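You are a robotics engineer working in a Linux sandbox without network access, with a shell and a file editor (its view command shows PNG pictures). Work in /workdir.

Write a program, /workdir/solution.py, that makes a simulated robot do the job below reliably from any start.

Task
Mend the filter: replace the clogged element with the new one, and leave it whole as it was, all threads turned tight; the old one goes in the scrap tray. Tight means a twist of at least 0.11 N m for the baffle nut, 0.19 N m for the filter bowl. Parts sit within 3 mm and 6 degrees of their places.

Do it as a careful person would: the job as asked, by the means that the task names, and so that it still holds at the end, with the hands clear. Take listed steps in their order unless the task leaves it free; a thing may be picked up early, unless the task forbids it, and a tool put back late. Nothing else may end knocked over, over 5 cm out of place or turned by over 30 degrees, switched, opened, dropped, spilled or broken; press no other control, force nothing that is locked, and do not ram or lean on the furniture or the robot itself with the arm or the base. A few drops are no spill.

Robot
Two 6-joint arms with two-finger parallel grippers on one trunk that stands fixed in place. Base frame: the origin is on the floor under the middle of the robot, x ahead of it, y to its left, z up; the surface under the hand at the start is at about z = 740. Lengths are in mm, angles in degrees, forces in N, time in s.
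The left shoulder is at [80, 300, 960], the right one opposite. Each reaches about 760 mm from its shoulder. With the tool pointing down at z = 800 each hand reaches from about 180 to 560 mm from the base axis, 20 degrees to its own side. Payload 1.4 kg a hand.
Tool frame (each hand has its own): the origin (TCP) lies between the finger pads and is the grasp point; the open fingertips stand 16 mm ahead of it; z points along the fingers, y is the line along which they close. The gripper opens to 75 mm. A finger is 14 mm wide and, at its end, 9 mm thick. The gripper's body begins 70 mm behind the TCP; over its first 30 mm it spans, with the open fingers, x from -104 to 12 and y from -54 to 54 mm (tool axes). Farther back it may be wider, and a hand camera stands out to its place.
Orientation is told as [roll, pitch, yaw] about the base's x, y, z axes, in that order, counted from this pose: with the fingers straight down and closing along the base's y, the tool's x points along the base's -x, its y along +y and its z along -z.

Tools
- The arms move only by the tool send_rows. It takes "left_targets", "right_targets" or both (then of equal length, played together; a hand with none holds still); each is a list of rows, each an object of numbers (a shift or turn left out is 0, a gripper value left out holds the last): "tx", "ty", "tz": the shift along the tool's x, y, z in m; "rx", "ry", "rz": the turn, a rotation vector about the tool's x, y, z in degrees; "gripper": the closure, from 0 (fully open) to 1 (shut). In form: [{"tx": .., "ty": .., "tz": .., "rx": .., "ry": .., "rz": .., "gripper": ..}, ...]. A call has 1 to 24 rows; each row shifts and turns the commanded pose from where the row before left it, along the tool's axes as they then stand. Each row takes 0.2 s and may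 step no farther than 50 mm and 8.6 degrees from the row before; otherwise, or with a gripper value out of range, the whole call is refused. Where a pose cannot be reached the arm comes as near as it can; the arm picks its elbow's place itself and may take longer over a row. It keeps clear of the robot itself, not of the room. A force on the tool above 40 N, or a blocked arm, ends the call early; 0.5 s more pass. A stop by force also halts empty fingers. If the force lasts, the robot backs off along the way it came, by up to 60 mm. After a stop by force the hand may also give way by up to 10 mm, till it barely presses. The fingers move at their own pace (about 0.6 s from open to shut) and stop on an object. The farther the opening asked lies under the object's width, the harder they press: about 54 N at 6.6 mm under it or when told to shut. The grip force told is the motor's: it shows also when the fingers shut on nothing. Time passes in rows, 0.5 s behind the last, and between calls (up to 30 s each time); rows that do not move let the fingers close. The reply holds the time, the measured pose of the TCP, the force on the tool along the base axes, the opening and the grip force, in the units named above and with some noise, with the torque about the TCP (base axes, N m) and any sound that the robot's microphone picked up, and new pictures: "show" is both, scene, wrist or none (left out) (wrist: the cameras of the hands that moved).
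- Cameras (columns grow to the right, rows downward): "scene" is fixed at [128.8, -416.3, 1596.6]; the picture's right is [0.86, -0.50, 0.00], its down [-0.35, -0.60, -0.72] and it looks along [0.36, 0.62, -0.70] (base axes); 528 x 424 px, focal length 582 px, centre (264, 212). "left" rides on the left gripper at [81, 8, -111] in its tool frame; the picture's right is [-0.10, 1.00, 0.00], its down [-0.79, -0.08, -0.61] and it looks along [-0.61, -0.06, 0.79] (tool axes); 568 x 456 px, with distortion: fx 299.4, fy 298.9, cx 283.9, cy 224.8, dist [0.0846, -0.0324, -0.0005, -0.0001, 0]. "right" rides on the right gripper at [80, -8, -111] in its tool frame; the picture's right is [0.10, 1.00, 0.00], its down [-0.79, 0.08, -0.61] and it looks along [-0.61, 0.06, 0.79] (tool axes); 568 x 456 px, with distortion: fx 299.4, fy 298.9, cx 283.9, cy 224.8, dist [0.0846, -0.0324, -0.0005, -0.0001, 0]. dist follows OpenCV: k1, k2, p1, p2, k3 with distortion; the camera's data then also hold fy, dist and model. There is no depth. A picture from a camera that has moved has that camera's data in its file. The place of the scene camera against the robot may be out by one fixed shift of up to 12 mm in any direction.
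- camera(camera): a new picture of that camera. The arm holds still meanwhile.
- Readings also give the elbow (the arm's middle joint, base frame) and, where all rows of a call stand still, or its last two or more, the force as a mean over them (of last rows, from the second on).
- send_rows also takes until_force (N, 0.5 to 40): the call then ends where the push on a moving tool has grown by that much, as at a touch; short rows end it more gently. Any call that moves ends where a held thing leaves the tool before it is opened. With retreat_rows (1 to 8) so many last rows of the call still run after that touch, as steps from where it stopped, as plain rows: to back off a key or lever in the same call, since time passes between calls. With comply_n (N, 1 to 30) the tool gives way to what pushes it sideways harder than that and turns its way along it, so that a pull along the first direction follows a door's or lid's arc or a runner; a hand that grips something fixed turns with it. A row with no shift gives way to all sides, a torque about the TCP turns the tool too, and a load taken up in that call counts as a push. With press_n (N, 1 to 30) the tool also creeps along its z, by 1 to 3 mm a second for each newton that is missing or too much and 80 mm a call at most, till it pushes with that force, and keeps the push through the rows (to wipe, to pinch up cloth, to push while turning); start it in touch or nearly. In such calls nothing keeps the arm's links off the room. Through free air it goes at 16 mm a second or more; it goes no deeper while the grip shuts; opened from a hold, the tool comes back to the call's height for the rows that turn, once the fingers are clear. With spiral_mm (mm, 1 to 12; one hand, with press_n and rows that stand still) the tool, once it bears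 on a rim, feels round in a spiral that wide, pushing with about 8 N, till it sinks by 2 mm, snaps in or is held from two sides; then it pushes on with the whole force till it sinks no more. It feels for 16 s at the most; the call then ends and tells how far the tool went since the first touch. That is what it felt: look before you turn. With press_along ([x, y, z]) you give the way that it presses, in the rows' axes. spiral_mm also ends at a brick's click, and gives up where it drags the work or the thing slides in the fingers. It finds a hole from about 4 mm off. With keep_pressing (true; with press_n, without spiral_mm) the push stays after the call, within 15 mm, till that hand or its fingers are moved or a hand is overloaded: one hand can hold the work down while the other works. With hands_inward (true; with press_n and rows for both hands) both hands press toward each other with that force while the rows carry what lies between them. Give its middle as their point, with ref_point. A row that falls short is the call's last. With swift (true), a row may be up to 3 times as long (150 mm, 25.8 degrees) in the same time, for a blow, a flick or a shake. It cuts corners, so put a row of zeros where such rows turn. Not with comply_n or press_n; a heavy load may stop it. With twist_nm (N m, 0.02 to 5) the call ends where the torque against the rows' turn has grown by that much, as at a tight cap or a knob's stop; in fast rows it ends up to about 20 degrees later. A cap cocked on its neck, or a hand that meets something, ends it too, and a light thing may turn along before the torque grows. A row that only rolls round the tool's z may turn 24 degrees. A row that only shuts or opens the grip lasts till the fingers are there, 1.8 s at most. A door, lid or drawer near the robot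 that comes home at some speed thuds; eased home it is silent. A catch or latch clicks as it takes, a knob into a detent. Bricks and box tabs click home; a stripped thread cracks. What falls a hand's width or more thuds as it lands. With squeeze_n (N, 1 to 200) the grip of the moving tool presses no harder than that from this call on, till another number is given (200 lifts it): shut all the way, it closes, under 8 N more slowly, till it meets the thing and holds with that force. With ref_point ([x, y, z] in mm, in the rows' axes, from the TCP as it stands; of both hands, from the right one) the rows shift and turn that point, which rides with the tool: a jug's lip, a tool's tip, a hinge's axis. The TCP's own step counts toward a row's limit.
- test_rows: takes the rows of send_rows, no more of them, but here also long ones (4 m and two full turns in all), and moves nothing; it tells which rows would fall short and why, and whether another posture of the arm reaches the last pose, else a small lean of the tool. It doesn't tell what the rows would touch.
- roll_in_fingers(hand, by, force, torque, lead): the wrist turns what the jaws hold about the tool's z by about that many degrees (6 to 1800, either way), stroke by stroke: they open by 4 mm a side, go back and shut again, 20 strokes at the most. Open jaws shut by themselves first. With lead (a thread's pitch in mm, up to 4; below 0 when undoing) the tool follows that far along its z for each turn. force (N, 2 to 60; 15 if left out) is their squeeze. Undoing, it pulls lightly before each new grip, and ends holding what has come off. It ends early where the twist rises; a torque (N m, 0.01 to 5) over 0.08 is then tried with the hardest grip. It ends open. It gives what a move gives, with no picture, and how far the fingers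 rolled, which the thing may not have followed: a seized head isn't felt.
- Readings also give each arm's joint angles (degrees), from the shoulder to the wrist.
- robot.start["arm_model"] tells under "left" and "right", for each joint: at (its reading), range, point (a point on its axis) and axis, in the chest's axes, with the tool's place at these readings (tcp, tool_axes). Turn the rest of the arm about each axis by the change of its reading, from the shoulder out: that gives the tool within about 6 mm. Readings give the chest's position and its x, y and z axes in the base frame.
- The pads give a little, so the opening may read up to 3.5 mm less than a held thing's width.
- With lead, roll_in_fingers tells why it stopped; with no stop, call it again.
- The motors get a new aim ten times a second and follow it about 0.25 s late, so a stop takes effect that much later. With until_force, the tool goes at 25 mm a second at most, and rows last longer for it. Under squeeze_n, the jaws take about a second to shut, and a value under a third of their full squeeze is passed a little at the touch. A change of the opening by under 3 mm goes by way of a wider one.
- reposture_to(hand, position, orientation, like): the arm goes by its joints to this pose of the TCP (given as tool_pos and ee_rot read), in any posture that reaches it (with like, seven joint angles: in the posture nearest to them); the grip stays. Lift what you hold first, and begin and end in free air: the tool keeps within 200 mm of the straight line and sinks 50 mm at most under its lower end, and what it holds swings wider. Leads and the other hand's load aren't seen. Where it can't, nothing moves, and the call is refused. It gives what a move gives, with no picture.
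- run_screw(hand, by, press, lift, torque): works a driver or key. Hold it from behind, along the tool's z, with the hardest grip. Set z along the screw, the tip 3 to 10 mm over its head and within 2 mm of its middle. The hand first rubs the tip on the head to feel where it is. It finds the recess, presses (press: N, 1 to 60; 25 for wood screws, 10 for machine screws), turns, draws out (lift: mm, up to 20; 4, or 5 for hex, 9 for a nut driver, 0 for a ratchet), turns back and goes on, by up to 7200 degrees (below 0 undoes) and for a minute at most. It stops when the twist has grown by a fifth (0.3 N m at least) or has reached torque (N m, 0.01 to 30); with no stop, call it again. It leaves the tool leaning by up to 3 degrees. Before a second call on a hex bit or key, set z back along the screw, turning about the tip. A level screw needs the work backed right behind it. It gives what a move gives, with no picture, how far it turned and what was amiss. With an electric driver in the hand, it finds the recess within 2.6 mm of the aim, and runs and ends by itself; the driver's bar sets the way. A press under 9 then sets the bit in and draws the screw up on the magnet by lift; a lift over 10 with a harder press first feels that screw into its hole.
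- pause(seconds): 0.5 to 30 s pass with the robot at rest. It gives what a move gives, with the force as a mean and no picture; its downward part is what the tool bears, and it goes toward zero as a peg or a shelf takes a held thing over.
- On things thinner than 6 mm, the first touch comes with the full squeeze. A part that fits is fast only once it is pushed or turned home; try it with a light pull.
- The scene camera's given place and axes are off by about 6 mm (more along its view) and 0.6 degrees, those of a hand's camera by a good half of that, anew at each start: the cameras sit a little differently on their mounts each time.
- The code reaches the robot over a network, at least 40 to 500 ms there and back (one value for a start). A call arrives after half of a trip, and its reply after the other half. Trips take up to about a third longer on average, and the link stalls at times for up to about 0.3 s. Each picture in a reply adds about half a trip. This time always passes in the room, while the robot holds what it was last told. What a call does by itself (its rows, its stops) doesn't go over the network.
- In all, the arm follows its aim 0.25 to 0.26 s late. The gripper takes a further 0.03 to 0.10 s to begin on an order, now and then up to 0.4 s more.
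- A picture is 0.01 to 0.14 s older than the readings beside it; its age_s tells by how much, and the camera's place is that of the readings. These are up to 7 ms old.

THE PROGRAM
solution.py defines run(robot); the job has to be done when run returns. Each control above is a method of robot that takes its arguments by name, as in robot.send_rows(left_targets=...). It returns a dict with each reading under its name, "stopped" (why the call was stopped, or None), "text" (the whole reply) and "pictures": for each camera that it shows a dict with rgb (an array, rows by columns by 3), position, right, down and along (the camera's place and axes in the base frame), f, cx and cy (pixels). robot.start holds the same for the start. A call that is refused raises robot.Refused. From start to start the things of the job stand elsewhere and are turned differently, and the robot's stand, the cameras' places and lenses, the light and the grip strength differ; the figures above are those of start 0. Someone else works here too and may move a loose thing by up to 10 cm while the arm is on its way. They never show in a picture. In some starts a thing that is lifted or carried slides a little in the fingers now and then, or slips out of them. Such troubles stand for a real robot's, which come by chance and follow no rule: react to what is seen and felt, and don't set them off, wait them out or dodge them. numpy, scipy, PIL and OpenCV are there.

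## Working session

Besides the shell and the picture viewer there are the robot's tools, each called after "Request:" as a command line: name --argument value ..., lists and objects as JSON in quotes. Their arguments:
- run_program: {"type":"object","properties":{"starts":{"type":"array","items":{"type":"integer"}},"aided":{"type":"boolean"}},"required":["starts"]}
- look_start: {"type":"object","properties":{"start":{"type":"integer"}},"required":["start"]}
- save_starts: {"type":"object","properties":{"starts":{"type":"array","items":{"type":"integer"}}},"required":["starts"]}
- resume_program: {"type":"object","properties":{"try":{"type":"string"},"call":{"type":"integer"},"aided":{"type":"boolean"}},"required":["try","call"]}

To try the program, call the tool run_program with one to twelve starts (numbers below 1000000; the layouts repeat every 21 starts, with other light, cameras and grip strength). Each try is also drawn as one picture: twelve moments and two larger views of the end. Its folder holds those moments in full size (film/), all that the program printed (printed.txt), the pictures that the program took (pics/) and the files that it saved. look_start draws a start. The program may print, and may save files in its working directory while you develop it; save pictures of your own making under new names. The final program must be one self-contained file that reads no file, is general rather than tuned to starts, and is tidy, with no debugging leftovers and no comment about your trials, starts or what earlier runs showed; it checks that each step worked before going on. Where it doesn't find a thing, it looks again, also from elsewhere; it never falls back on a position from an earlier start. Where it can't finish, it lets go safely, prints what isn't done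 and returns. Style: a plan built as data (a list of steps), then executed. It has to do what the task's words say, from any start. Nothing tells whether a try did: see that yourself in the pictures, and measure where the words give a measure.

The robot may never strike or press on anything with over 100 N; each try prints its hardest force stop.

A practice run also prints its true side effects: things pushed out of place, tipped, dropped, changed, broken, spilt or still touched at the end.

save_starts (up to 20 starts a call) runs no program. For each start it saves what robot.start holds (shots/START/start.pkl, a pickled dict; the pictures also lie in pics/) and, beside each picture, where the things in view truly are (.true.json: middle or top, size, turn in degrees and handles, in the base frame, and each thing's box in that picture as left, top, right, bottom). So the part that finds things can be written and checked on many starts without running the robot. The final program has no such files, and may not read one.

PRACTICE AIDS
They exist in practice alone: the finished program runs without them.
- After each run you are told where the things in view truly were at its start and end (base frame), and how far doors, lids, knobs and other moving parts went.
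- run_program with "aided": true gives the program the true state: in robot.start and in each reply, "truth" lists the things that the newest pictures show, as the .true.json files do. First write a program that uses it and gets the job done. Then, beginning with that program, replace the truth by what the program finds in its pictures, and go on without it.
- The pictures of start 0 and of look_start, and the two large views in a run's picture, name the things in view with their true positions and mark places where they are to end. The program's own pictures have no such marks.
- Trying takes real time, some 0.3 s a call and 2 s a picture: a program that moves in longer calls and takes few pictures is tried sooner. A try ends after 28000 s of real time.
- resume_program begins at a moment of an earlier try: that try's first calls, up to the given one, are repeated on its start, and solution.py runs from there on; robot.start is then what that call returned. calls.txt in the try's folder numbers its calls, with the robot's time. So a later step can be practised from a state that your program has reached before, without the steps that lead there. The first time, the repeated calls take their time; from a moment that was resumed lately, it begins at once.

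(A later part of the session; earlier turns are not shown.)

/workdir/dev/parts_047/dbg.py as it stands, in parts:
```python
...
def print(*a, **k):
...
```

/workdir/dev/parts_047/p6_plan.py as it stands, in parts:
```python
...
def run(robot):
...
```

```bash
cd /workdir && sed -n 1,310p parts/p5_job.py
```

```text
# ------------------------------------------------------------------ the job

SWING = 65.0  # half of a turning stroke
TRAVEL = 180.0  # height over the table at which the tool clears everything but the leaflet
CARRY = 145.0  # the same for the foot of a held part
LOOK = 120.0  # height from which the hand looks at a place before it goes down
SURVEY = [(450, 100), (450, -70), (450, 270), (450, -240), (330, 0), (560, 150), (560, -150), (330, 180), (330, -180)]


def raised(pose, lift):
    """The pose drawn straight up; a backward lean, which strains the wrist, eases on the way."""
    return shifted(pose, lift * UP) @ frame(rotation=turn([0, np.clip(tilt_of(pose), -0.2 * lift, 0), 0]))


def hover(pose, lift, back=1.0):
    """The pose drawn up and back along the fingers, so that the camera still sees its place."""
    slope = back * np.tan(np.radians(np.clip(tilt_of(pose), 0, 38)))
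    return shifted(raised(pose, lift), -lift * slope * level(yaw_of(pose)))


def approach(arm, pose, lift):
    """A pose on the way down. A held part is kept away from the table's edge, as far as the arm's reach allows."""
    stretch = np.interp(apart(pose[:3, 3], arm.pivots[0]), (490, 550), (0.25, 1))
    return hover(pose, lift, stretch if arm.load else 1)


def orbit(pose, centre, by, rise=0.0):
    """Poses that turn the tool about the upright through centre."""
    count = int(abs(by) / 7.3) + 1
    return [frame(centre + share * rise * UP, turn(share * by * UP)) @ frame(-centre) @ pose
            for share in np.arange(1, count + 1) / count]


class Job:
    """The actions of the plan. Each one skips what is done already, so that a step can be tried again."""

    def __init__(self, robot):
        self.robot = robot
        self.arms = [Arm(robot, side) for side in ("left", "right")]
        self.bench = Bench()
        self.worker = None  # the arm that turns the threads
        self.active = None  # the arm that is over the bench
        self.lost = None  # a part whose place is unknown
        self.misfit = None  # a part that is on the filter, but not as it should be
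        self.tried = []  # the grasps that have been tried since a part was last picked up

    @property
    def axis(self):
        return self.bench.filter[:3, 3]

    def holder(self, part):
        return next((arm for arm in self.arms if arm.load is part), None)

    # ---- moving about

    def rest(self, arm):
        self.travel(arm, tool_at([235, arm.outward * 355, TABLE + 260], 0, 15))
        self.active = None

    def make_room(self, arm):
        """Gives the bench to one arm at a time."""
        if self.active not in (None, arm):
            self.rest(self.active)
        self.active = arm

    def travel(self, arm, goal, **options):
        """Goes up, across and down to the goal, turning the hand the way that the wrist can."""
        self.make_room(arm)
        start = arm.pose
        height = TABLE + max([TRAVEL] + [CARRY + start[2, 3] - solid[:, 2].min() for solid in arm.load_solids()])
        lift, drop = max(height - start[2, 3], 0), max(height - goal[2, 3], 0)
        ends = raised(start, lift) if arm.load else hover(start, lift), approach(arm, goal, drop)
        point = np.mean([end[:3, 3] for end in ends], 0)
        swing = np.mean([wrapped(yaw_of(end) - arm.radial(end[:3, 3])) for end in ends])
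        middle = tool_at(point, arm.radial(point) + swing, np.mean([tilt_of(end) for end in ends]))
        arm.move(ends[0], middle, ends[1], goal, speed=30, **options)

    def best_pose(self, part, options, width):
        """Of (cost, arm, pose), the arm and pose that leave the most room round the hand and can be reached."""
        heights = self.bench.heights(part)
        rated = []
        for cost, arm, pose in options:
            poses = [hover(pose, lift) for lift in (LOOK, 45, 0)]
            room = self.bench.clearance(heights, poses, width)
            if room > 2:
                rated.append((cost - min(room, 25), arm, poses))
        for merit, arm, poses in sorted(rated, key=lambda option: option[0]):
            path = [approach(arm, poses[-1], TRAVEL - part.hold)] + poses + [shifted(poses[-1], 30 * UP)]
            if arm.reaches(path):
                self.make_room(arm)
                if arm.keeps_clear(path + [shifted(pose, [-8, -20 * arm.outward, 0]) for pose in path]):
                    note_text(f"best_pose {arm.side} merit {merit:.1f} at {poses[-1][:3, 3]} yaw {yaw_of(poses[-1]):.0f} tilt {tilt_of(poses[-1]):.0f}")
                    return arm, poses[-1]
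        return None

    # ---- looking

    def locate(self, arm, reach=14, firm=False):
        """Takes a picture and corrects the arm's readings by where it shows the filter."""
        shot, place = arm.look(firm), self.bench.filter
        cover = [apply(inv(place), solid) for solid in arm.load_solids()]
        outline = capped_outline if BOWL in self.bench.fitted else lambda eye: filter_outline(eye, cover)
        for wide in (reach, 44):
            if arm.locate(shot, outline, place, wide):
                return shot
        raise Trouble("the filter isn't where it was")

    def peer(self, point):
        """A picture of the table round the point from high above, or None where no arm gets there."""
        for arm in sorted(self.arms, key=lambda arm: apart(arm.pivots[0], point) - 120 * (arm is self.active)):
            yaw = arm.radial(point)
            pose = tool_at(np.r_[point[:2], TABLE + 250] - 100 * level(yaw), yaw, 15)
            if pose[0, 3] > 250 and arm.reaches([pose]):
                self.travel(arm, pose)
                shot = arm.look()
                if arm.mount_share < 0.9 and arm.width > 70:
                    arm.find_fingers(shot)
                if self.bench.filter is not None:
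                    arm.locate(shot, whole_outline if BOWL in self.bench.fitted else filter_outline,
                               self.bench.filter, 36)
                    shot.hide([apply(self.bench.filter, drum(32, 0, 160))])
                    self.bench.add(shot)
                    self.bench.update(shot)
                return shot
        return None

    def hunt(self, name, spot_it, hint=None):
        """Looks round the bench, nearest to the hint first, till spot_it finds the thing in a picture."""
        points = [np.array([x, y, TABLE]) for x, y in SURVEY]
        if hint is not None:
            points = [hint] + sorted(points, key=lambda point: apart(point, hint))
        for point in points:
            shot = self.peer(point)
            found = None if shot is None else spot_it(shot)
            if found is not None:
                return found
        raise Trouble(f"the {name} can't be found")

    def find(self, part):
        """Looks for a loose part, enters it in the map and tells its pose."""
        bench = self.bench
        pose = self.hunt(part.name, lambda shot: bench.spot_part(shot, part, fallen=True), bench.spots.get(part))
        bench.spots[part] = part.spot_under(pose)
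        note_text(f"found {part.name} at {bench.spots[part]} axis {pose[:3, 2]}")
        if part is CLOGGED and bench.in_tray(bench.spots[part]):
            bench.scrapped.append(part)
        return pose

    def on_filter(self, shot, part, height):
        """The part's pose in the filter's frame, if the picture shows it there near that height."""
        front = turn(heading(self.axis - shot.pose[:3, 3]) * UP)
        fit = fit_near(shot, part.outline, frame(self.axis + height * UP, front), [1.5, 1.5, 4, 1.5, 1.5, 0.01])
        return frame(-self.axis) @ fit.pose if fit.share > (0.7 if part.thread else 0.45) else None

    # ---- the survey

    def get_ready(self):
        for arm in self.arms:
            arm.sync()
            arm.move(shifted(arm.pose, [-30, 0, 70]))
            self.rest(arm)
            arm.find_fingers(arm.look())

    def find_filter(self):
        if self.bench.filter is None:
            self.bench.filter = self.hunt("filter", spot_filter)

    def map_bench(self):
        """Maps the table round the filter, and finds the tray and the new element."""
        bench = self.bench
        for offset in ((-40, 150, 0), (-70, 0, 0), (-40, -150, 0)):
            shot = self.peer(apply(bench.filter, offset))
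            if shot is not None:
                tray, element = bench.spot_tray(shot), bench.spot_part(shot, ELEMENT)
                bench.tray = bench.tray if tray is None else tray
                if element is not None:
                    bench.spots[ELEMENT] = element[:3, 3]
        if bench.tray is None:
            bench.tray = self.hunt("scrap tray", bench.spot_tray)
        if ELEMENT not in bench.spots:
            self.find(ELEMENT)

    def choose_worker(self):
        """Of the arms that can turn the threads, the one nearer to the tray does the work."""
        able = [arm for arm in self.arms if self.can_fit(arm, BOWL, TILT) and self.can_fit(arm, NUT, TILT)]
        if not able:
            raise Trouble("no arm reaches round the filter")
        self.worker = min(able, key=lambda arm: apart(arm.pivots[0], self.bench.tray[:3, 3]))

    def can_fit(self, arm, part, tilt):
        """Whether the arm can bring the part down onto the filter, and swing it round if it has a thread."""
        radial = arm.radial(self.axis)
        down = [part.grasp(self.axis + z * UP, radial, tilt) for z in (130, part.seat)]
        return arm.reaches(down) and (not part.thread or all(
            arm.reaches(orbit(down[-1], self.axis, sense * (SWING + 3))) for sense in (-1, 1)))

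    # ---- taking and setting down

    def confirm_grip(self, arm, part):
        if not part.width - 5 < arm.width < 2 * part.radius + 5:
            self.lost = part
            raise Trouble(f"the fingers missed the {part.name}")

    def close_on(self, arm, part, pose):
        arm.jaws(0, part.squeeze)
        self.confirm_grip(arm, part)
        arm.take_up(part, pose)

    def standing_grasps(self, part, spot):
        """Ways to grip a standing part; the dear ones only serve to bring it to a better place."""
        options = []
        cheap, dear = {TILT: 0, 20: 7, 38: 12}, (48, 0, -12, -25)
        for arm, tilt in product(self.arms, (*cheap, *dear)):
            if tilt in dear or self.can_fit(arm, part, tilt) and (not part.thread or self.can_fit(arm, part, TILT)):
                options += [(cheap.get(tilt, 60) + 0.05 * abs(swing) + 6 * (arm is not self.worker), arm,
                             part.grasp(spot, arm.radial(spot) + swing, tilt)) for swing in range(-90, 91, 15)]
        return options

    def lying_grasps(self, part, pose):
        """Ways to grip a lying part; the cheap ones leave the wrist room to raise its top."""
        options = []
        for arm, side, tilt, share in product(self.arms, (1, -1), range(-35, 46, 10), (0.4, 0.5, 0.65)):
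            point, yaw = apply(pose, share * part.height * UP), heading(side * pose[:3, 2])
            strain = min(abs(tilt + 90 * top - EASY_TILT) for top in ((1, -1) if part.reversible else (side,)))
            options.append((3 * strain + 0.1 * abs(wrapped(yaw - arm.radial(point))) + 25 * (share != 0.5), arm,
                            tool_at(point, yaw, tilt) @ frame(-7 * UP)))
        return options

    def choose_grasp(self, part, pose):
        """The arm, its pose and its opening; in a tight place the fingers open less and pass closer to things.

        A grasp like one that has failed comes last.
        """
        options = self.standing_grasps(part, pose[:3, 3]) if is_upright(pose) else self.lying_grasps(part, pose)
        options = [(cost + 300 * sum(norm(gap(grasp, failed)) < 25 for failed in self.tried), arm, grasp)
                   for cost, arm, grasp in options]
        for opening, closer in ((part.opening, 0), (part.width + 16, 0), (part.width + 14, 6)):
            choice = self.best_pose(part, options, opening - 2 * closer)
            if choice:
                return *choice, opening
        raise Trouble(f"no hand can get at the {part.name}")

    def pick_up(self, part, pose):
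        """Lifts a part from the table, correcting the way down by what the camera sees."""
        arm, grasp, opening = self.choose_grasp(part, pose)
        self.travel(arm, hover(grasp, LOOK), jaws=opening)
        arm.sync()
        for lift in (part.height - part.hold + 30, 0, None):
            fit = resting(arm.look(), part, pose)
            if fit is not None:
                grasp, pose = fit.pose @ inv(pose) @ grasp, fit.pose
            elif lift is not None:
                raise Trouble(f"the {part.name} has been moved")
            if lift is None:
                arm.trim(np.zeros(3), grasp[:3, 3] + UP, within=1.2, tries=3)
            else:
                arm.move(shifted(hover(grasp, lift), 4 * UP), speed=12 if lift else 7)
        self.tried.append(grasp)
        self.close_on(arm, part, pose)
        self.tried.clear()
        del self.bench.spots[part]
        arm.move(shifted(arm.pose, 25 * UP), speed=10)
        arm.look()

    def fetch(self, part):
        """Gets a loose part well into a hand; one that lies or has shifted is stood up and taken anew.

        What crowds it is put elsewhere first.
        """
        bench = self.bench
        for _ in range(6):
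            arm = self.holder(part)
            if part in bench.fitted + bench.scrapped or (arm and arm.grips_well):
                return
            self.empty_hands()
            pose = self.find(part)
            if part not in bench.scrapped:
                other = bench.crowder(part)
                self.pick_up(other or part, self.find(other) if other else pose)
        raise Trouble(f"the {part.name} doesn't stay in the fingers")

    def lower_onto(self, arm, spot, yaw, lean, surface):
        """Stands the held part on the spot, if that is still free, and draws back."""
        part = arm.load
        self.travel(arm, approach(arm, arm.holding_at(spot, yaw, lean), LOOK + 20 - part.hold))
        for lift in (60, 8):
            shot = arm.look()
            shot.hide(arm.load_solids())
            if lift > 50 and arm.grip_seen and not shows_only(shot, surface, disc(spot, part.radius + 8)):
                return False
            arm.move(approach(arm, arm.holding_at(spot, yaw, lean), lift), speed=15)
        arm.move(arm.holding_at(spot - 4 * UP, yaw, lean), speed=4)
        arm.let_go(part)
        arm.move(shifted(arm.pose, 25 * UP), hover(arm.pose, 80), speed=15)
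        return True

    def set_down(self, arm, spots, surface):
        """Stands the held part on the first of the spots that will do, and sees that it stays there.

        Where the wrist can't raise it far enough, it is laid down crosswise, for a better grasp.
        """
        part, tries = arm.load, 3
        for (lean, cost), spot in product(((0, 0.05), (12, 0.05), (22, 0.05), (90, -0.5)), spots):
            radial = arm.radial(spot)
            choice = self.best_pose(part, [(cost * abs(swing), arm, arm.holding_at(spot, radial + swing, lean))
                                           for swing in range(-90, 91, 15)], part.opening)
            if choice and self.lower_onto(arm, spot, yaw_of(choice[1]), lean, surface):
                fit = resting(arm.look(), part, frame(spot))
```

```bash
cd /workdir && sed -n 310,610p parts/p5_job.py
```

```text
                fit = resting(arm.look(), part, frame(spot))
                self.bench.spots[part] = spot if fit is None else fit.pose[:3, 3]
                if fit is None:
                    raise Trouble(f"the {part.name} doesn't stand where it was put")
                return True
            tries -= choice is not None
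            if not tries:
                break
        return False

    def set_aside(self, part):
        arm = self.holder(part)
        if arm and not self.set_down(arm, self.bench.free_spots(part, arm.pivots[0]), "table"):
            raise Trouble(f"there is no room for the {part.name}")

    def empty_hands(self):
        for arm in self.arms:
            if arm.load:
                self.set_aside(arm.load)

    def scrap(self, part):
        bench, arm = self.bench, self.holder(part)
        if part in bench.scrapped:
            return
        spots = [apply(bench.tray, (x, y, z)) for z in (4, 25) for x in (0, -25, 25) for y in (0, -12, 12)]
        if not self.set_down(arm, spots, "tray"):
            bench.tray = self.hunt("scrap tray", bench.spot_tray, bench.tray[:3, 3])
            raise Trouble("the tray wasn't where the hand could get at it")
        bench.scrapped.append(part)

    # ---- taking parts off the filter

    def grasp_on_filter(self, arm, part, height, swing=0.0):
        return part.grasp(self.axis + height * UP, arm.radial(self.axis) + swing)

    def reach_for(self, part):
        """Brings the open fingers round a part on the filter, and tells at what height it sits."""
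        arm = self.worker
        height = part.seat
        self.travel(arm, hover(self.grasp_on_filter(arm, part, height), 75), jaws=part.opening)
        arm.sync()
        for lift in (30, 0):
            pose = self.on_filter(self.locate(arm, 30), part, height)
            if part.thread and pose is not None:
                height = np.clip(pose[2, 3], part.seat, part.thread.entry)
            arm.move(hover(self.grasp_on_filter(arm, part, height), lift), speed=12)
        self.locate(arm)
        return height

    def regrip(self, part, height, swing):
        """Opens the fingers and swings them round the part; returns the pose for the next grip."""
        arm = self.worker
        grasp = self.grasp_on_filter(arm, part, height, swing)
        arm.load = None
        arm.move(grasp, jaws=part.opening if arm.width < part.opening - 5 else None)
        return grasp

    def recentre(self, grasp):
        """Between strokes: corrects the readings if enough of the filter shows, and centres the open fingers."""
        self.worker.sync()
        with suppress(Trouble):
            self.locate(self.worker)
        self.worker.trim(np.zeros(3), grasp[:3, 3], within=1.2, tries=2)

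    def is_free(self, arm):
        """Pulls lightly at the gripped part, and more where in doubt; one that is off its thread comes along."""
        before = arm.pose
        for lift, fast, free in ((8, -np.inf, 5.5), (16, 4, 7.5), (24, 8, 8)):
            arm.follow([shifted(before, (lift - 4) * UP), shifted(before, lift * UP)])
            rise = arm.pose[2, 3] - before[2, 3]
            note_text(f"rise {rise:.1f}")
            if rise > free:
                return True
            if rise < fast:
                break
        arm.follow([before], wait=1)
        return False

    def unscrew(self, part, height):
        arm, thread = self.worker, part.thread
        rise = thread.pitch * 2 * SWING / 360
        for stroke in range(int(1.6 * (thread.entry - part.seat) / rise)):
            grasp = self.regrip(part, height, -SWING)
            if stroke % 4 == 0:
                self.recentre(grasp)
            arm.follow(orbit(grasp, self.axis, 2 * SWING, rise), wait=1, jaws=0, squeeze=part.squeeze)
            self.confirm_grip(arm, part)
            height = min(height + rise, thread.entry)
            if height > thread.entry - 1.5:
                arm.take_up(part, frame(self.axis + height * UP))
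                if self.is_free(arm):
                    return
        raise Trouble(f"the {part.name} doesn't come off")

    def lift_off(self, arm):
        """Draws a part that is free up the filter's axis, and swings the hand back once it is seen to follow."""
        part = arm.load
        self.bench.mark(part, fitted=False)
        if arm.grips_well and apart(arm.foot, self.axis) < 10:
            clear = max(arm.foot[2] - TABLE, part.seat + 23)
            for pose in (arm.holding_at(self.axis + clear * UP, yaw_of(arm.pose)),
                         arm.holding_at(self.axis + 128 * UP, arm.radial(self.axis))):
                arm.move(pose, speed=8)
                with suppress(Trouble):
                    self.locate(arm)
                note_text(f"lifted {arm.foot - self.axis} seen {arm.grip_seen}")
                note_truth(self.robot)
                if arm.foot[2] < TABLE + part.seat + 10:
                    raise Trouble(f"the {part.name} stays on the filter")

    def take_off(self, part):
        """Frees a part from the filter and lifts it clear."""
        arm = self.worker
        if part not in self.bench.fitted:
            return
        height = self.reach_for(part)
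        if part.thread:
            self.unscrew(part, height)
        else:
            arm.trim(np.zeros(3), self.grasp_on_filter(arm, part, height)[:3, 3], within=1.0)
            self.close_on(arm, part, frame(self.axis + height * UP))
        self.lift_off(arm)

    # ---- putting parts on the filter

    def take_off_misfit(self, part):
        if self.misfit is part:
            self.take_off(part)
            self.misfit = None

    def foot_of(self, arm, reach=14, firm=True):
        """Looks at the held part and the filter; tells where the part's foot is from the filter's origin."""
        self.locate(arm, reach, firm)
        note_text(f"foot {arm.foot - self.axis} lean {np.degrees((arm.pose @ arm.grip)[:2, 2])} tilt {tilt_of(inv(arm.grip)):.1f}")
        note_truth(self.robot)
        if not arm.grips_well:
            raise Trouble(f"the {arm.load.name} has shifted in the fingers")
        return arm.foot - self.axis

    def centre_at(self, arm, height, yaw, within):
        """Lowers the held part to just over that height and brings it onto the filter's axis."""
        arm.move(arm.holding_at(self.axis + (height + 2) * UP, yaw), speed=5)
        for _ in range(3):
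            foot = self.foot_of(arm)
            if norm(foot[:2]) < within:
                return
            if norm(foot[:2]) > 12:
                raise Trouble(f"the {arm.load.name} has caught on the filter")
            arm.trim(arm.grip[:3, 3], self.axis + min(foot[2], height + 2) * UP, tries=1)

    def feel_in(self, arm, yaw):
        """Sinks the held part, and slides it across the axis under a light push till it has dropped in.

        The picture tells least along the line of sight, so the slides keep near that line. A threaded
        part that stays centred passes in the end even if it looks too high, since a turn will tell.
        """
        part = arm.load
        rest = part.thread.entry if part.thread else part.seat
        arm.sink(self.foot_of(arm)[2] - rest + 1.5)
        for overshoot in (3, 4, 5, 6, None):
            foot = self.foot_of(arm)
            off = foot * [1, 1, 0]
            slack = part.slack if overshoot else np.inf if part.thread else part.slack + 0.7
            if norm(off) < 2.5 and foot[2] < rest + slack:
                return True
            if norm(off) > 5 or overshoot is None:
                return False
            way = off + 0.7 * np.sign(off @ level(yaw)) * level(yaw)
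            middle = self.axis + max(rest, foot[2] - 2) * UP
            arm.follow([arm.holding_at(middle - way / norm(way) * beyond, yaw)
                        for beyond in np.linspace(0, overshoot, 4)], push=1.0)

    def start_thread(self, arm, yaw):
        """Turns the seated part under a light push; tells whether its thread has taken."""
        start = arm.holding_at(self.axis + arm.load.thread.entry * UP, yaw)
        arm.follow(orbit(start, self.axis, arm.radial(self.axis) - SWING - yaw), push=2.0)
        return not self.is_free(arm)

    def put_on(self, part):
        """Lowers the held part onto the filter till it rests there, centred, or its thread has taken."""
        arm = self.holder(part)
        if arm is None:
            return
        if part.thread:
            self.worker = arm
        radial = arm.radial(self.axis)
        yaw = radial + (10 if part.thread else np.clip(wrapped(heading(self.bench.filter[:3, 0]) - radial), -25, 25))
        self.travel(arm, hover(arm.holding_at(self.axis + 70 * UP, yaw), 80))
        arm.sync()
        self.foot_of(arm, 30, firm=False)
        arm.move(arm.holding_at(self.axis + 132 * UP, yaw), speed=12, wait=0)
        for stages in [part.stages] + [part.stages[-1:]] * 3:
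            for height in stages:
                self.centre_at(arm, height, yaw, 1.4 if height == stages[-1] else 2.5)
            if self.feel_in(arm, yaw) and (not part.thread or self.start_thread(arm, yaw)):
                self.bench.mark(part, fitted=True)
                return
            above = self.axis + (stages[-1] + 6) * UP
            arm.move(*[arm.holding_at(above, to) for to in (yaw_of(arm.pose), yaw)], speed=5)
        raise Trouble(f"the {part.name} doesn't go into its place")

    def run_down(self, part):
        """Turns the part down, with a grip so light that it slips before the thread could strip."""
        arm, thread = self.worker, part.thread
        drop = thread.pitch * 2 * SWING / 360
        height = thread.entry - drop / 2 if arm.load else self.reach_for(part)
        for stroke in range(int((height - part.seat) / drop - 0.6)):
            grasp = self.regrip(part, height, SWING)
            if stroke % 4 == 0:
                self.recentre(grasp)
            arm.follow(orbit(grasp, self.axis, -2 * SWING, -drop), jaws=0, squeeze=10)
            self.confirm_grip(arm, part)
            height -= drop
            if arm.twist > 0.15:
                return

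    def tighten(self, part):
        """Turns on in short steps till the thread resists with the full torque."""
        arm = self.worker
        for _ in range(7):
            grasp = self.regrip(part, part.seat + 0.5, SWING)
            self.recentre(grasp)
            arm.jaws(0, part.squeeze)
            self.confirm_grip(arm, part)
            left = 2 * SWING
            while left > 0:
                step = min(18 if arm.twist < 0.1 else 8 if arm.twist < 0.2 else 4, left)
                poses = orbit(grasp, self.axis, -step)
                arm.follow(poses, wait=3)
                grasp, left = poses[-1], left - step
                if arm.twist > part.thread.torque:
                    return
        self.misfit = part
        raise Trouble(f"the {part.name} doesn't get tight")

    def leave_seated(self, part):
        """Lets go of a part on the filter and sees that it sits in its place."""
        arm = self.active
        arm.let_go(part)
        if part.thread:
            self.regrip(part, part.seat + 1, 0)
        arm.move(hover(arm.pose, 14), speed=8)
        pose = self.on_filter(self.locate(arm), part, part.seat)
        note_text(f"seated {None if pose is None else pose[:3, 3]}")
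        note_truth(self.robot)
        if pose is None or norm(pose[:2, 3]) > 2.5 or abs(pose[2, 3] - part.seat) > 2:
            self.misfit = part
            raise Trouble(f"the {part.name} doesn't sit in its place")

    # ---- after a trouble

    def recover(self):
        """Frees the hand at work, keeping hold of what is loose and letting go of what is fast."""
        arm = self.active
        if arm is None:
            return
        arm.read(self.robot.pause(seconds=1))
        arm.sync()
        part = arm.load
        if part and arm.width < part.width - 7:
            self.lost, arm.load = part, None
            self.bench.spots[part] = np.r_[arm.pose[:2, 3], TABLE]
        elif part:
            arm.look()
            if apart(arm.foot, self.axis) < 10 and arm.foot[2] < TABLE + 122:
                if self.is_free(arm):
                    self.lift_off(arm)
                else:
                    self.bench.mark(part, fitted=True)
                    arm.load = None
        if arm.load is None:
            arm.jaws(min(max(arm.width + 25, 55), 75))
            if apart(arm.pose[:3, 3], self.axis) < 25:
                arm.move(tool_at(arm.pose[:3, 3], arm.radial(self.axis), TILT))

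    def trace(self):
        """Finds where a part went that is not in the fingers: back onto the filter, or onto the table."""
        part, bench, arm = self.lost, self.bench, self.worker
        if part is None:
            return
        self.travel(arm, hover(self.grasp_on_filter(arm, part, part.seat), 75), jaws=75)
        bench.mark(part, fitted=self.on_filter(self.locate(arm, 30), part, part.seat + 3) is not None)
        if part in bench.fitted:
            self.misfit = part
            bench.spots.pop(part, None)
        else:
            self.find(part)
        self.lost = None

    def finish(self):
        """Stands down what a hand still holds, and takes the hand away."""
        self.empty_hands()
        if self.active:
            self.rest(self.active)
```

```bash
cd /workdir && python3 dev/final.py && cp solution.py dev/final_049.py && rm -rf dev/parts_049 && cp -r parts dev/parts_049 && diff dev/final_045.py solution.py
```

```text
unused: []
undefined: []
long lines: [] total 1679
1053c1053
< def hover(pose, lift):
---
> def hover(pose, lift, back=1.0):
1055c1055
<     slope = np.tan(np.radians(np.clip(tilt_of(pose), 0, 38)))
---
>     slope = back * np.tan(np.radians(np.clip(tilt_of(pose), 0, 38)))
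1058a1059,1064
> def approach(arm, pose, lift):
>     """A pose on the way down. A held part is kept away from the table's edge, as far as the arm's reach allows."""
>     stretch = np.interp(apart(pose[:3, 3], arm.pivots[0]), (490, 550), (0.25, 1))
>     return hover(pose, lift, stretch if arm.load else 1)
> 
> 
1104c1110
<         ends = raised(start, lift) if arm.load else hover(start, lift), hover(goal, drop)
---
>         ends = raised(start, lift) if arm.load else hover(start, lift), approach(arm, goal, drop)
1120c1126
<             path = [hover(poses[-1], TRAVEL - part.hold)] + poses + [shifted(poses[-1], 30 * UP)]
---
>             path = [approach(arm, poses[-1], TRAVEL - part.hold)] + poses + [shifted(poses[-1], 30 * UP)]
1315c1321
<         self.travel(arm, hover(arm.holding_at(spot, yaw, lean), LOOK))
---
>         self.travel(arm, approach(arm, arm.holding_at(spot, yaw, lean), LOOK + 20 - part.hold))
1321c1327
<             arm.move(hover(arm.holding_at(spot, yaw, lean), lift), speed=15)
---
>             arm.move(approach(arm, arm.holding_at(spot, yaw, lean), lift), speed=15)
1324c1330
<         arm.move(hover(arm.pose, 80), speed=15)
---
>         arm.move(shifted(arm.pose, 25 * UP), hover(arm.pose, 80), speed=15)
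```

Request:
run_program --starts '[162,163,164,165,166,167,168,169,170,171,172,173]' --aided false

```text
start 162: the program ran to its end; ended at 1154 s after 468 calls; force stops 0; side effects: none; picture: runs/049_start162/film.png
truly, at the start (base frame, mm): element middle [321.0, -110.0, 756.0], turned -51.0 degrees; baffle nut middle [437.0, -55.0, 842.0], turned -135.0 degrees; filter bowl middle [437.0, -55.0, 844.0], turned -135.0 degrees; clogged element middle [437.0, -55.0, 820.0], turned -135.0 degrees; scrap tray top [600.0, 65.0, 744.0], turned -135.0 degrees; leaflet middle [676.0, -250.0, 873.0], turned -145.0 degrees; scrap tray middle [600.0, 65.0, 757.0], turned -135.0 degrees
truly, at the end (base frame, mm): element middle [437.0, -55.0, 820.0], turned -40.0 degrees; baffle nut middle [437.0, -55.0, 842.0], turned -176.0 degrees; filter bowl middle [437.0, -55.0, 844.0], turned -111.0 degrees; clogged element middle [605.0, 65.0, 760.0], turned -155.0 degrees; scrap tray top [600.0, 65.0, 744.0], turned -135.0 degrees
Trouble at 'screw the bowl on': the left arm stopped: stopped in row 7 (left hand): the held thing left the tool; the commanded pose is now the measured one.
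Trouble at 'screw the bowl on': the filter isn't where it was.
The filter is mended.

start 163: the program ran to its end; ended at 1050 s after 399 calls; force stops 0; side effects: none; picture: runs/049_start163/film.png
truly, at the start (base frame, mm): element middle [509.0, -100.0, 756.0], turned 113.0 degrees; baffle nut middle [437.0, -55.0, 842.0], turned -135.0 degrees; filter bowl middle [437.0, -55.0, 844.0], turned -135.0 degrees; clogged element middle [437.0, -55.0, 820.0], turned -135.0 degrees; scrap tray top [600.0, 65.0, 744.0], turned -135.0 degrees; leaflet middle [669.0, -290.0, 873.0], turned -138.0 degrees; scrap tray middle [600.0, 65.0, 757.0], turned -135.0 degrees
truly, at the end (base frame, mm): element middle [437.0, -55.0, 820.0], turned 39.0 degrees; baffle nut middle [437.0, -55.0, 842.0], turned -159.0 degrees; filter bowl middle [437.0, -55.0, 844.0], turned -108.0 degrees; clogged element middle [605.0, 68.0, 760.0], turned -145.0 degrees; scrap tray top [600.0, 65.0, 744.0], turned -135.0 degrees
The filter is mended.

start 164: the program ran to its end; ended at 983 s after 404 calls; force stops 0; side effects: none; picture: runs/049_start164/film.png
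truly, at the start (base frame, mm): element middle [401.0, 47.0, 756.0], turned -3.0 degrees; baffle nut middle [498.0, 70.0, 842.0], turned -90.0 degrees; filter bowl middle [498.0, 70.0, 844.0], turned -90.0 degrees; clogged element middle [498.0, 70.0, 820.0], turned -90.0 degrees; scrap tray top [528.0, 270.0, 744.0], turned -90.0 degrees; scrap tray middle [528.0, 270.0, 757.0], turned -90.0 degrees; feed cylinder middle [498.0, -583.0, 754.0], turned -90.0 degrees; light sensor middle [652.0, -605.0, 761.0], turned -90.0 degrees; pusher middle [588.0, -647.0, 752.0], turned -90.0 degrees; leaflet middle [777.0, 83.0, 873.0], turned -87.0 degrees
truly, at the end (base frame, mm): element middle [498.0, 69.0, 820.0], turned 14.0 degrees; baffle nut middle [498.0, 70.0, 842.0], turned -127.0 degrees; filter bowl middle [498.0, 70.0, 844.0], turned -61.0 degrees; clogged element middle [532.0, 263.0, 760.0], turned -97.0 degrees; scrap tray top [528.0, 270.0, 744.0], turned -90.0 degrees; scrap tray middle [528.0, 270.0, 757.0], turned -90.0 degrees; feed cylinder middle [498.0, -583.0, 754.0], turned -90.0 degrees
The filter is mended.

start 165: the program ran to its end; ended at 1067 s after 432 calls; force stops 0; side effects: none; picture: runs/049_start165/film.png
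truly, at the start (base frame, mm): element middle [470.0, -116.0, 756.0], turned 8.0 degrees; baffle nut middle [437.0, -55.0, 842.0], turned -135.0 degrees; filter bowl middle [437.0, -55.0, 844.0], turned -135.0 degrees; clogged element middle [437.0, -55.0, 820.0], turned -135.0 degrees; scrap tray top [600.0, 65.0, 744.0], turned -135.0 degrees; leaflet middle [563.0, -318.0, 873.0], turned -134.0 degrees; scrap tray middle [600.0, 65.0, 757.0], turned -135.0 degrees
truly, at the end (base frame, mm): element middle [436.0, -55.0, 820.0], turned -67.0 degrees; baffle nut middle [437.0, -55.0, 842.0], turned -143.0 degrees; filter bowl middle [437.0, -55.0, 844.0], turned -112.0 degrees; clogged element middle [607.0, 69.0, 760.0], turned -145.0 degrees; scrap tray top [600.0, 65.0, 744.0], turned -135.0 degrees; leaflet middle [563.0, -318.0, 873.0], turned -134.0 degrees
Trouble at 'screw the baffle nut on': the baffle nut has been moved.
The filter is mended.

start 166: the program ran to its end; ended at 1077 s after 407 calls; force stops 0; side effects: none; picture: runs/049_start166/film.png
truly, at the start (base frame, mm): element middle [402.0, 29.0, 756.0], turned 141.0 degrees; baffle nut middle [437.0, -55.0, 842.0], turned -135.0 degrees; filter bowl middle [437.0, -55.0, 844.0], turned -135.0 degrees; clogged element middle [437.0, -55.0, 820.0], turned -135.0 degrees; scrap tray top [600.0, 65.0, 744.0], turned -135.0 degrees; leaflet middle [640.0, -325.0, 873.0], turned -141.0 degrees; scrap tray middle [600.0, 65.0, 757.0], turned -135.0 degrees
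truly, at the end (base frame, mm): element middle [437.0, -55.0, 820.0], turned 149.0 degrees; baffle nut middle [437.0, -55.0, 842.0], turned -168.0 degrees; filter bowl middle [437.0, -55.0, 844.0], turned -111.0 degrees; clogged element middle [605.0, 60.0, 760.0], turned -86.0 degrees; scrap tray top [600.0, 65.0, 744.0], turned -135.0 degrees; leaflet middle [640.0, -325.0, 873.0], turned -141.0 degrees
The filter is mended.

start 167: the program ran to its end; ended at 1038 s after 410 calls; force stops 0; side effects: none; picture: runs/049_start167/film.png
truly, at the start (base frame, mm): element middle [494.0, -188.0, 756.0], turned 7.0 degrees; baffle nut middle [498.0, 20.0, 842.0], turned -90.0 degrees; filter bowl middle [498.0, 20.0, 844.0], turned -90.0 degrees; clogged element middle [498.0, 20.0, 820.0], turned -90.0 degrees; scrap tray top [528.0, 220.0, 744.0], turned -90.0 degrees; scrap tray middle [528.0, 220.0, 757.0], turned -90.0 degrees; feed cylinder middle [498.0, -633.0, 754.0], turned -90.0 degrees; light sensor middle [652.0, -590.0, 761.0], turned -90.0 degrees; leaflet middle [796.0, -105.0, 873.0], turned -75.0 degrees
truly, at the end (base frame, mm): element middle [497.0, 20.0, 820.0], turned 3.0 degrees; baffle nut middle [498.0, 20.0, 842.0], turned -111.0 degrees; filter bowl middle [498.0, 20.0, 844.0], turned -61.0 degrees; clogged element middle [534.0, 229.0, 760.0], turned -97.0 degrees; scrap tray top [528.0, 220.0, 744.0], turned -90.0 degrees; scrap tray middle [528.0, 220.0, 757.0], turned -90.0 degrees; feed cylinder middle [498.0, -633.0, 754.0], turned -90.0 degrees
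The filter is mended.

start 168: the program ran to its end; ended at 984 s after 400 calls; force stops 0; side effects: none; picture: runs/049_start168/film.png
truly, at the start (base frame, mm): element middle [517.0, 20.0, 756.0], turned -23.0 degrees; baffle nut middle [498.0, 120.0, 842.0], turned -90.0 degrees; filter bowl middle [498.0, 120.0, 844.0], turned -90.0 degrees; clogged element middle [498.0, 120.0, 820.0], turned -90.0 degrees; scrap tray top [528.0, 320.0, 744.0], turned -90.0 degrees; scrap tray middle [528.0, 320.0, 757.0], turned -90.0 degrees; feed cylinder middle [498.0, -533.0, 754.0], turned -90.0 degrees; leaflet middle [718.0, 111.0, 873.0], turned -91.0 degrees; light sensor middle [652.0, -555.0, 761.0], turned -90.0 degrees; pusher middle [588.0, -597.0, 752.0], turned -90.0 degrees
truly, at the end (base frame, mm): element middle [497.0, 120.0, 820.0], turned 23.0 degrees; baffle nut middle [498.0, 120.0, 842.0], turned -132.0 degrees; filter bowl middle [498.0, 120.0, 844.0], turned -58.0 degrees; clogged element middle [529.0, 316.0, 760.0], turned -36.0 degrees; scrap tray top [528.0, 320.0, 744.0], turned -90.0 degrees; scrap tray middle [528.0, 320.0, 757.0], turned -90.0 degrees; feed cylinder middle [498.0, -533.0, 754.0], turned -90.0 degrees
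The filter is mended.

start 169: the program ran to its end; ended at 1104 s after 420 calls; force stops 0; side effects: none; picture: runs/049_start169/film.png
truly, at the start (base frame, mm): element middle [461.0, 63.0, 756.0], turned -168.0 degrees; baffle nut middle [437.0, -55.0, 842.0], turned -135.0 degrees; filter bowl middle [437.0, -55.0, 844.0], turned -135.0 degrees; clogged element middle [437.0, -55.0, 820.0], turned -135.0 degrees; scrap tray top [600.0, 65.0, 744.0], turned -135.0 degrees; leaflet middle [625.0, -158.0, 873.0], turned -133.0 degrees; scrap tray middle [600.0, 65.0, 757.0], turned -135.0 degrees
truly, at the end (base frame, mm): element middle [436.0, -55.0, 820.0], turned -168.0 degrees; baffle nut middle [437.0, -55.0, 842.0], turned 175.0 degrees; filter bowl middle [437.0, -55.0, 844.0], turned -112.0 degrees; clogged element middle [603.0, 64.0, 760.0], turned -112.0 degrees; scrap tray top [600.0, 65.0, 744.0], turned -135.0 degrees
The filter is mended.

start 170: the program ran to its end; ended at 1123 s after 423 calls; force stops 0; side effects: none; picture: runs/049_start170/film.png
truly, at the start (base frame, mm): element middle [556.0, -30.0, 756.0], turned -156.0 degrees; baffle nut middle [498.0, 120.0, 842.0], turned -90.0 degrees; filter bowl middle [498.0, 120.0, 844.0], turned -90.0 degrees; clogged element middle [498.0, 120.0, 820.0], turned -90.0 degrees; scrap tray top [528.0, 320.0, 744.0], turned -90.0 degrees; scrap tray middle [528.0, 320.0, 757.0], turned -90.0 degrees; feed cylinder middle [498.0, -533.0, 754.0], turned -90.0 degrees; light sensor middle [652.0, -555.0, 761.0], turned -90.0 degrees; pusher middle [588.0, -597.0, 752.0], turned -90.0 degrees
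truly, at the end (base frame, mm): element middle [498.0, 120.0, 820.0], turned -126.0 degrees; baffle nut middle [498.0, 120.0, 842.0], turned -120.0 degrees; filter bowl middle [498.0, 120.0, 844.0], turned -63.0 degrees; clogged element middle [528.0, 312.0, 760.0], turned -37.0 degrees; scrap tray top [528.0, 320.0, 744.0], turned -90.0 degrees; scrap tray middle [528.0, 320.0, 757.0], turned -90.0 degrees; feed cylinder middle [498.0, -533.0, 754.0], turned -90.0 degrees
The filter is mended.

start 171: the program ran to its end; ended at 1060 s after 404 calls; force stops 0; side effects: none; picture: runs/049_start171/film.png
truly, at the start (base frame, mm): element middle [283.0, -1.0, 756.0], turned -79.0 degrees; baffle nut middle [437.0, -55.0, 842.0], turned -135.0 degrees; filter bowl middle [437.0, -55.0, 844.0], turned -135.0 degrees; clogged element middle [437.0, -55.0, 820.0], turned -135.0 degrees; scrap tray top [600.0, 65.0, 744.0], turned -135.0 degrees; leaflet middle [600.0, -344.0, 873.0], turned -143.0 degrees; scrap tray middle [600.0, 65.0, 757.0], turned -135.0 degrees
truly, at the end (base frame, mm): element middle [437.0, -55.0, 820.0], turned -54.0 degrees; baffle nut middle [437.0, -55.0, 842.0], turned -140.0 degrees; filter bowl middle [437.0, -55.0, 844.0], turned -108.0 degrees; clogged element middle [606.0, 70.0, 760.0], turned -132.0 degrees; scrap tray top [600.0, 65.0, 744.0], turned -135.0 degrees; leaflet middle [600.0, -344.0, 873.0], turned -143.0 degrees
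Trouble at 'unscrew the bowl': the left arm stopped: stopped in row 4 (left hand): the held thing left the tool; the commanded pose is now the measured one.
Trouble at 'unscrew the baffle nut': the left arm stopped: stopped in row 6 (left hand): the held thing left the tool; the commanded pose is now the measured one.
The filter is mended.

start 172: the program ran to its end; ended at 998 s after 408 calls; force stops 0; side effects: none; picture: runs/049_start172/film.png
truly, at the start (base frame, mm): element middle [571.0, 8.0, 756.0], turned 30.0 degrees; baffle nut middle [498.0, 120.0, 842.0], turned -90.0 degrees; filter bowl middle [498.0, 120.0, 844.0], turned -90.0 degrees; clogged element middle [498.0, 120.0, 820.0], turned -90.0 degrees; scrap tray top [528.0, 320.0, 744.0], turned -90.0 degrees; scrap tray middle [528.0, 320.0, 757.0], turned -90.0 degrees; feed cylinder middle [498.0, -533.0, 754.0], turned -90.0 degrees; light sensor middle [652.0, -555.0, 761.0], turned -90.0 degrees; pusher middle [588.0, -597.0, 752.0], turned -90.0 degrees
truly, at the end (base frame, mm): element middle [498.0, 120.0, 820.0], turned 44.0 degrees; baffle nut middle [498.0, 120.0, 842.0], turned -128.0 degrees; filter bowl middle [498.0, 120.0, 844.0], turned -61.0 degrees; clogged element middle [531.0, 312.0, 760.0], turned -37.0 degrees; scrap tray top [528.0, 320.0, 744.0], turned -90.0 degrees; scrap tray middle [528.0, 320.0, 757.0], turned -90.0 degrees; feed cylinder middle [498.0, -533.0, 754.0], turned -90.0 degrees
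The filter is mended.

start 173: the program ran to its end; ended at 1173 s after 392 calls; force stops 0; side effects: none; picture: runs/049_start173/film.png
truly, at the start (base frame, mm): element middle [533.0, -249.0, 756.0], turned -97.0 degrees; baffle nut middle [498.0, 20.0, 842.0], turned -90.0 degrees; filter bowl middle [498.0, 20.0, 844.0], turned -90.0 degrees; clogged element middle [498.0, 20.0, 820.0], turned -90.0 degrees; scrap tray top [528.0, 220.0, 744.0], turned -90.0 degrees; scrap tray middle [528.0, 220.0, 757.0], turned -90.0 degrees; feed cylinder middle [498.0, -633.0, 754.0], turned -90.0 degrees; light sensor middle [652.0, -590.0, 761.0], turned -90.0 degrees; light sensor middle [652.0, -655.0, 761.0], turned -90.0 degrees
truly, at the end (base frame, mm): element middle [498.0, 21.0, 820.0], turned -93.0 degrees; baffle nut middle [498.0, 20.0, 842.0], turned -117.0 degrees; filter bowl middle [498.0, 20.0, 844.0], turned -60.0 degrees; clogged element middle [528.0, 220.0, 760.0], turned -97.0 degrees; scrap tray top [528.0, 220.0, 744.0], turned -90.0 degrees; scrap tray middle [528.0, 220.0, 757.0], turned -90.0 degrees
The filter is mended.
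```

View /workdir/runs/049_start162/film.png

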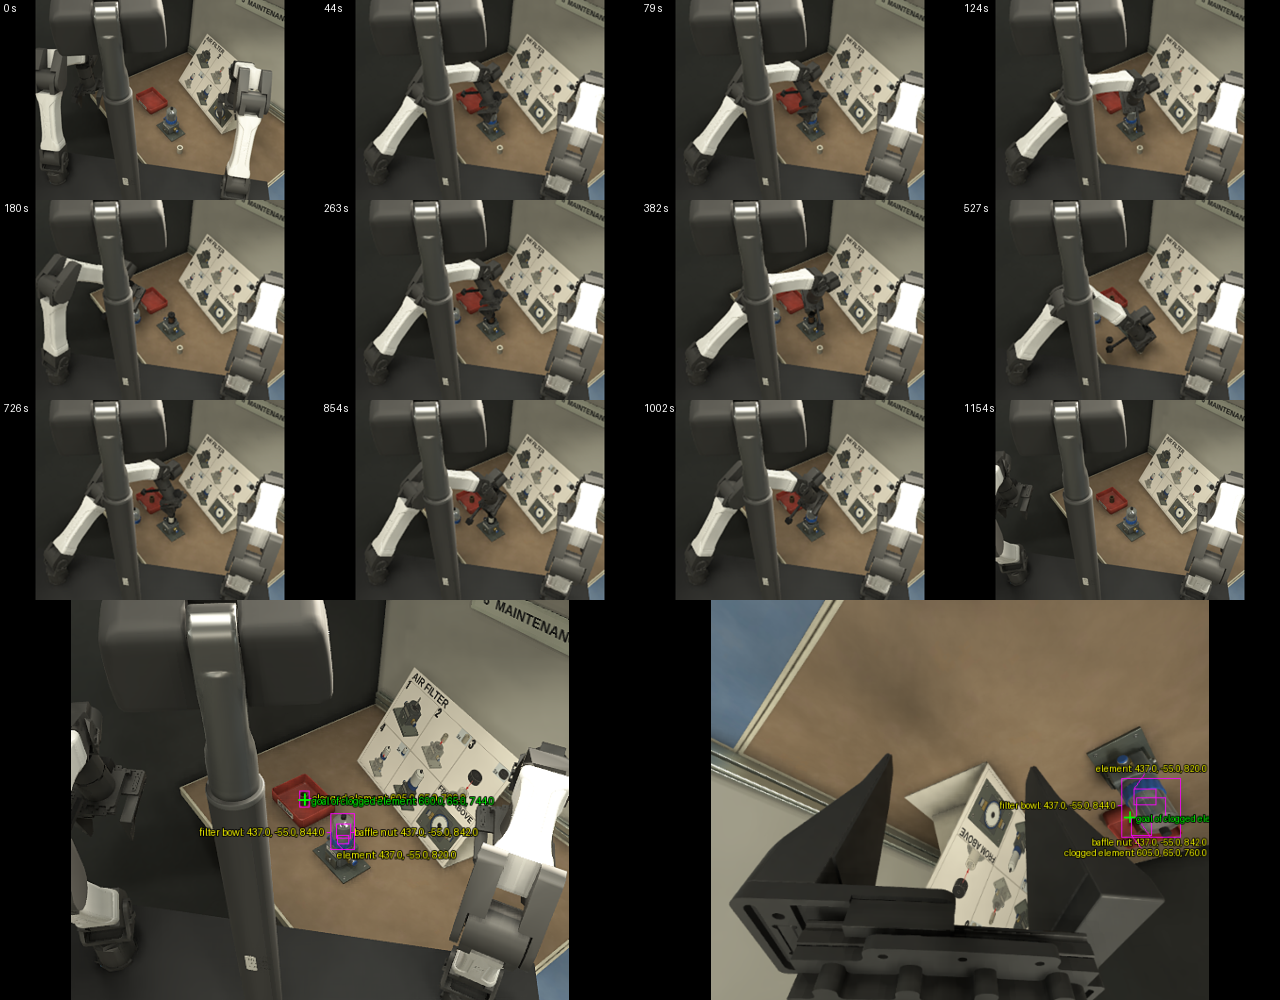

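```bash
cd /workdir && ls runs/049_start162 && grep -n -i -B6 -A14 "stopped\|left the tool" runs/049_start162/calls.txt | cut -c1-220 | head -80; cat runs/049_start162/printed.txt
```

```text
calls.txt
film
film.png
pics
printed.txt
solution.py
Trouble at 'screw the bowl on': the left arm stopped: stopped in row 7 (left hand): the held thing left the tool; the commanded pose is now the measured one.
Trouble at 'screw the bowl on': the filter isn't where it was.
The filter is mended.
```

```bash
cd /workdir && sed -n 345,420p runs/049_start162/calls.txt | cut -c1-200; ls runs/049_start162/pics | tail -70 | tr '\n' ' '; cat dev/mont.py
```

```text
345 893.2 s camera
346 898.4 s test_rows
347 901.4 s send_rows
348 902.3 s reposture_to
349 902.6 s camera
350 905.2 s send_rows
351 905.5 s camera
352 909.4 s send_rows
353 909.6 s camera
354 911.1 s send_rows
355 912.2 s send_rows
356 914.9 s send_rows
357 916.7 s send_rows
358 916.9 s camera
359 919.4 s send_rows
360 921.1 s pause
361 922.0 s reposture_to
362 923.8 s send_rows
363 927.2 s send_rows
364 927.4 s camera
365 931.1 s send_rows
366 931.4 s camera
367 934.9 s send_rows
368 935.1 s camera
369 940.8 s test_rows
370 943.6 s send_rows
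371 944.6 s reposture_to
372 944.8 s camera
373 947.3 s send_rows
374 947.6 s camera
375 951.5 s send_rows
376 951.7 s camera
377 953.1 s send_rows
378 954.2 s send_rows
379 956.8 s send_rows
380 958.5 s send_rows
381 958.7 s camera
382 962.7 s send_rows
383 963.6 s reposture_to
384 963.9 s camera
385 966.0 s send_rows
386 967.8 s send_rows
387 968.0 s camera
388 969.5 s send_rows
389 969.7 s camera
390 972.1 s pause
391 973.0 s reposture_to
392 973.2 s camera
393 975.0 s send_rows
394 976.6 s send_rows
395 978.0 s send_rows
396 978.2 s camera
397 980.3 s send_rows
398 980.5 s camera
399 982.9 s send_rows
400 983.9 s reposture_to
401 984.2 s camera
402 986.7 s send_rows
403 988.3 s send_rows
404 988.5 s camera
405 990.0 s send_rows
406 990.5 s camera
407 993.4 s send_rows
408 993.6 s camera
409 995.2 s send_rows
410 995.5 s camera
411 997.7 s send_rows
412 998.0 s camera
413 999.5 s send_rows
414 999.7 s camera
415 1001.2 s send_rows
416 1001.7 s camera
417 1003.3 s send_rows
418 1003.5 s camera
419 1005.5 s send_rows
420 1005.8 s camera
368_left.json 368_left.png 383_left.json 383_left.png 394_left.json 394_left.png 396_left.json 396_left.png 401_left.json 401_left.png 403_left.json 403_left.png 405_left.json 405_left.png 410_left.json 410_left.png 416_left.json 416_left.png 418_left.json 418_left.png 420_left.json 420_left.png 424_left.json 424_left.png 426_left.json 426_left.png 429_left.json 429_left.png 434_left.json 434_left.png 437_left.json 437_left.png 440_left.json 440_left.png 442_left.json 442_left.png 445_left.json 445_left.png 449_left.json 449_left.png 451_left.json 451_left.png 454_left.json 454_left.png 457_left.json 457_left.png 459_left.json 459_left.png 461_left.json 461_left.png 463_left.json 463_left.png 465_left.json 465_left.png 467_left.json 467_left.png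 469_left.json 469_left.png 472_left.json 472_left.png 474_left.json 474_left.png 481_left.json 481_left.png 494_left.json 494_left.png 505_left.json 505_left.png 523_left.json 523_left.png import sys,glob
from PIL import Image,ImageDraw
fs=sys.argv[2:];n=int(sys.argv[1])
W=Image.new('RGB',(568*n,456*((len(fs)+n-1)//n)))
for i,f in enumerate(fs):
    im=Image.open(f).convert('RGB');im.thumbnail((568,456));ImageDraw.Draw(im).text((3,3),f[-36:],fill=(255,255,0));W.paste(im,(568*(i%n),456*(i//n)))
W.save('/workdir/dev/z.png')
```

```bash
cd /workdir && python3 - <<'E'
import glob,re
calls=[l.split() for l in open('runs/049_start162/calls.txt')]
cams=[c[0] for c in calls if c[-1]=='camera']
pics=sorted(glob.glob('runs/049_start162/pics/*.png'))
print(len(cams),len(pics), pics[:5])
m=dict(zip(cams,pics[len(pics)-len(cams):]))
sel=[m[k] for k in ['358','364','366','368','381','384','387','389','392']]
print(sel)
import subprocess
subprocess.run(['python3','dev/mont.py','3']+sel)
E
```

```text
109 112 ['runs/049_start162/pics/000_left.png', 'runs/049_start162/pics/000_right.png', 'runs/049_start162/pics/000_scene.png', 'runs/049_start162/pics/005_left.png', 'runs/049_start162/pics/010_right.png']
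['runs/049_start162/pics/410_left.png', 'runs/049_start162/pics/416_left.png', 'runs/049_start162/pics/418_left.png', 'runs/049_start162/pics/420_left.png', 'runs/049_start162/pics/434_left.png', 'runs/049_start162/pics/437_left.png', 'runs/049_start162/pics/440_left.png', 'runs/049_start162/pics/442_left.png', 'runs/049_start162/pics/445_left.png']
```

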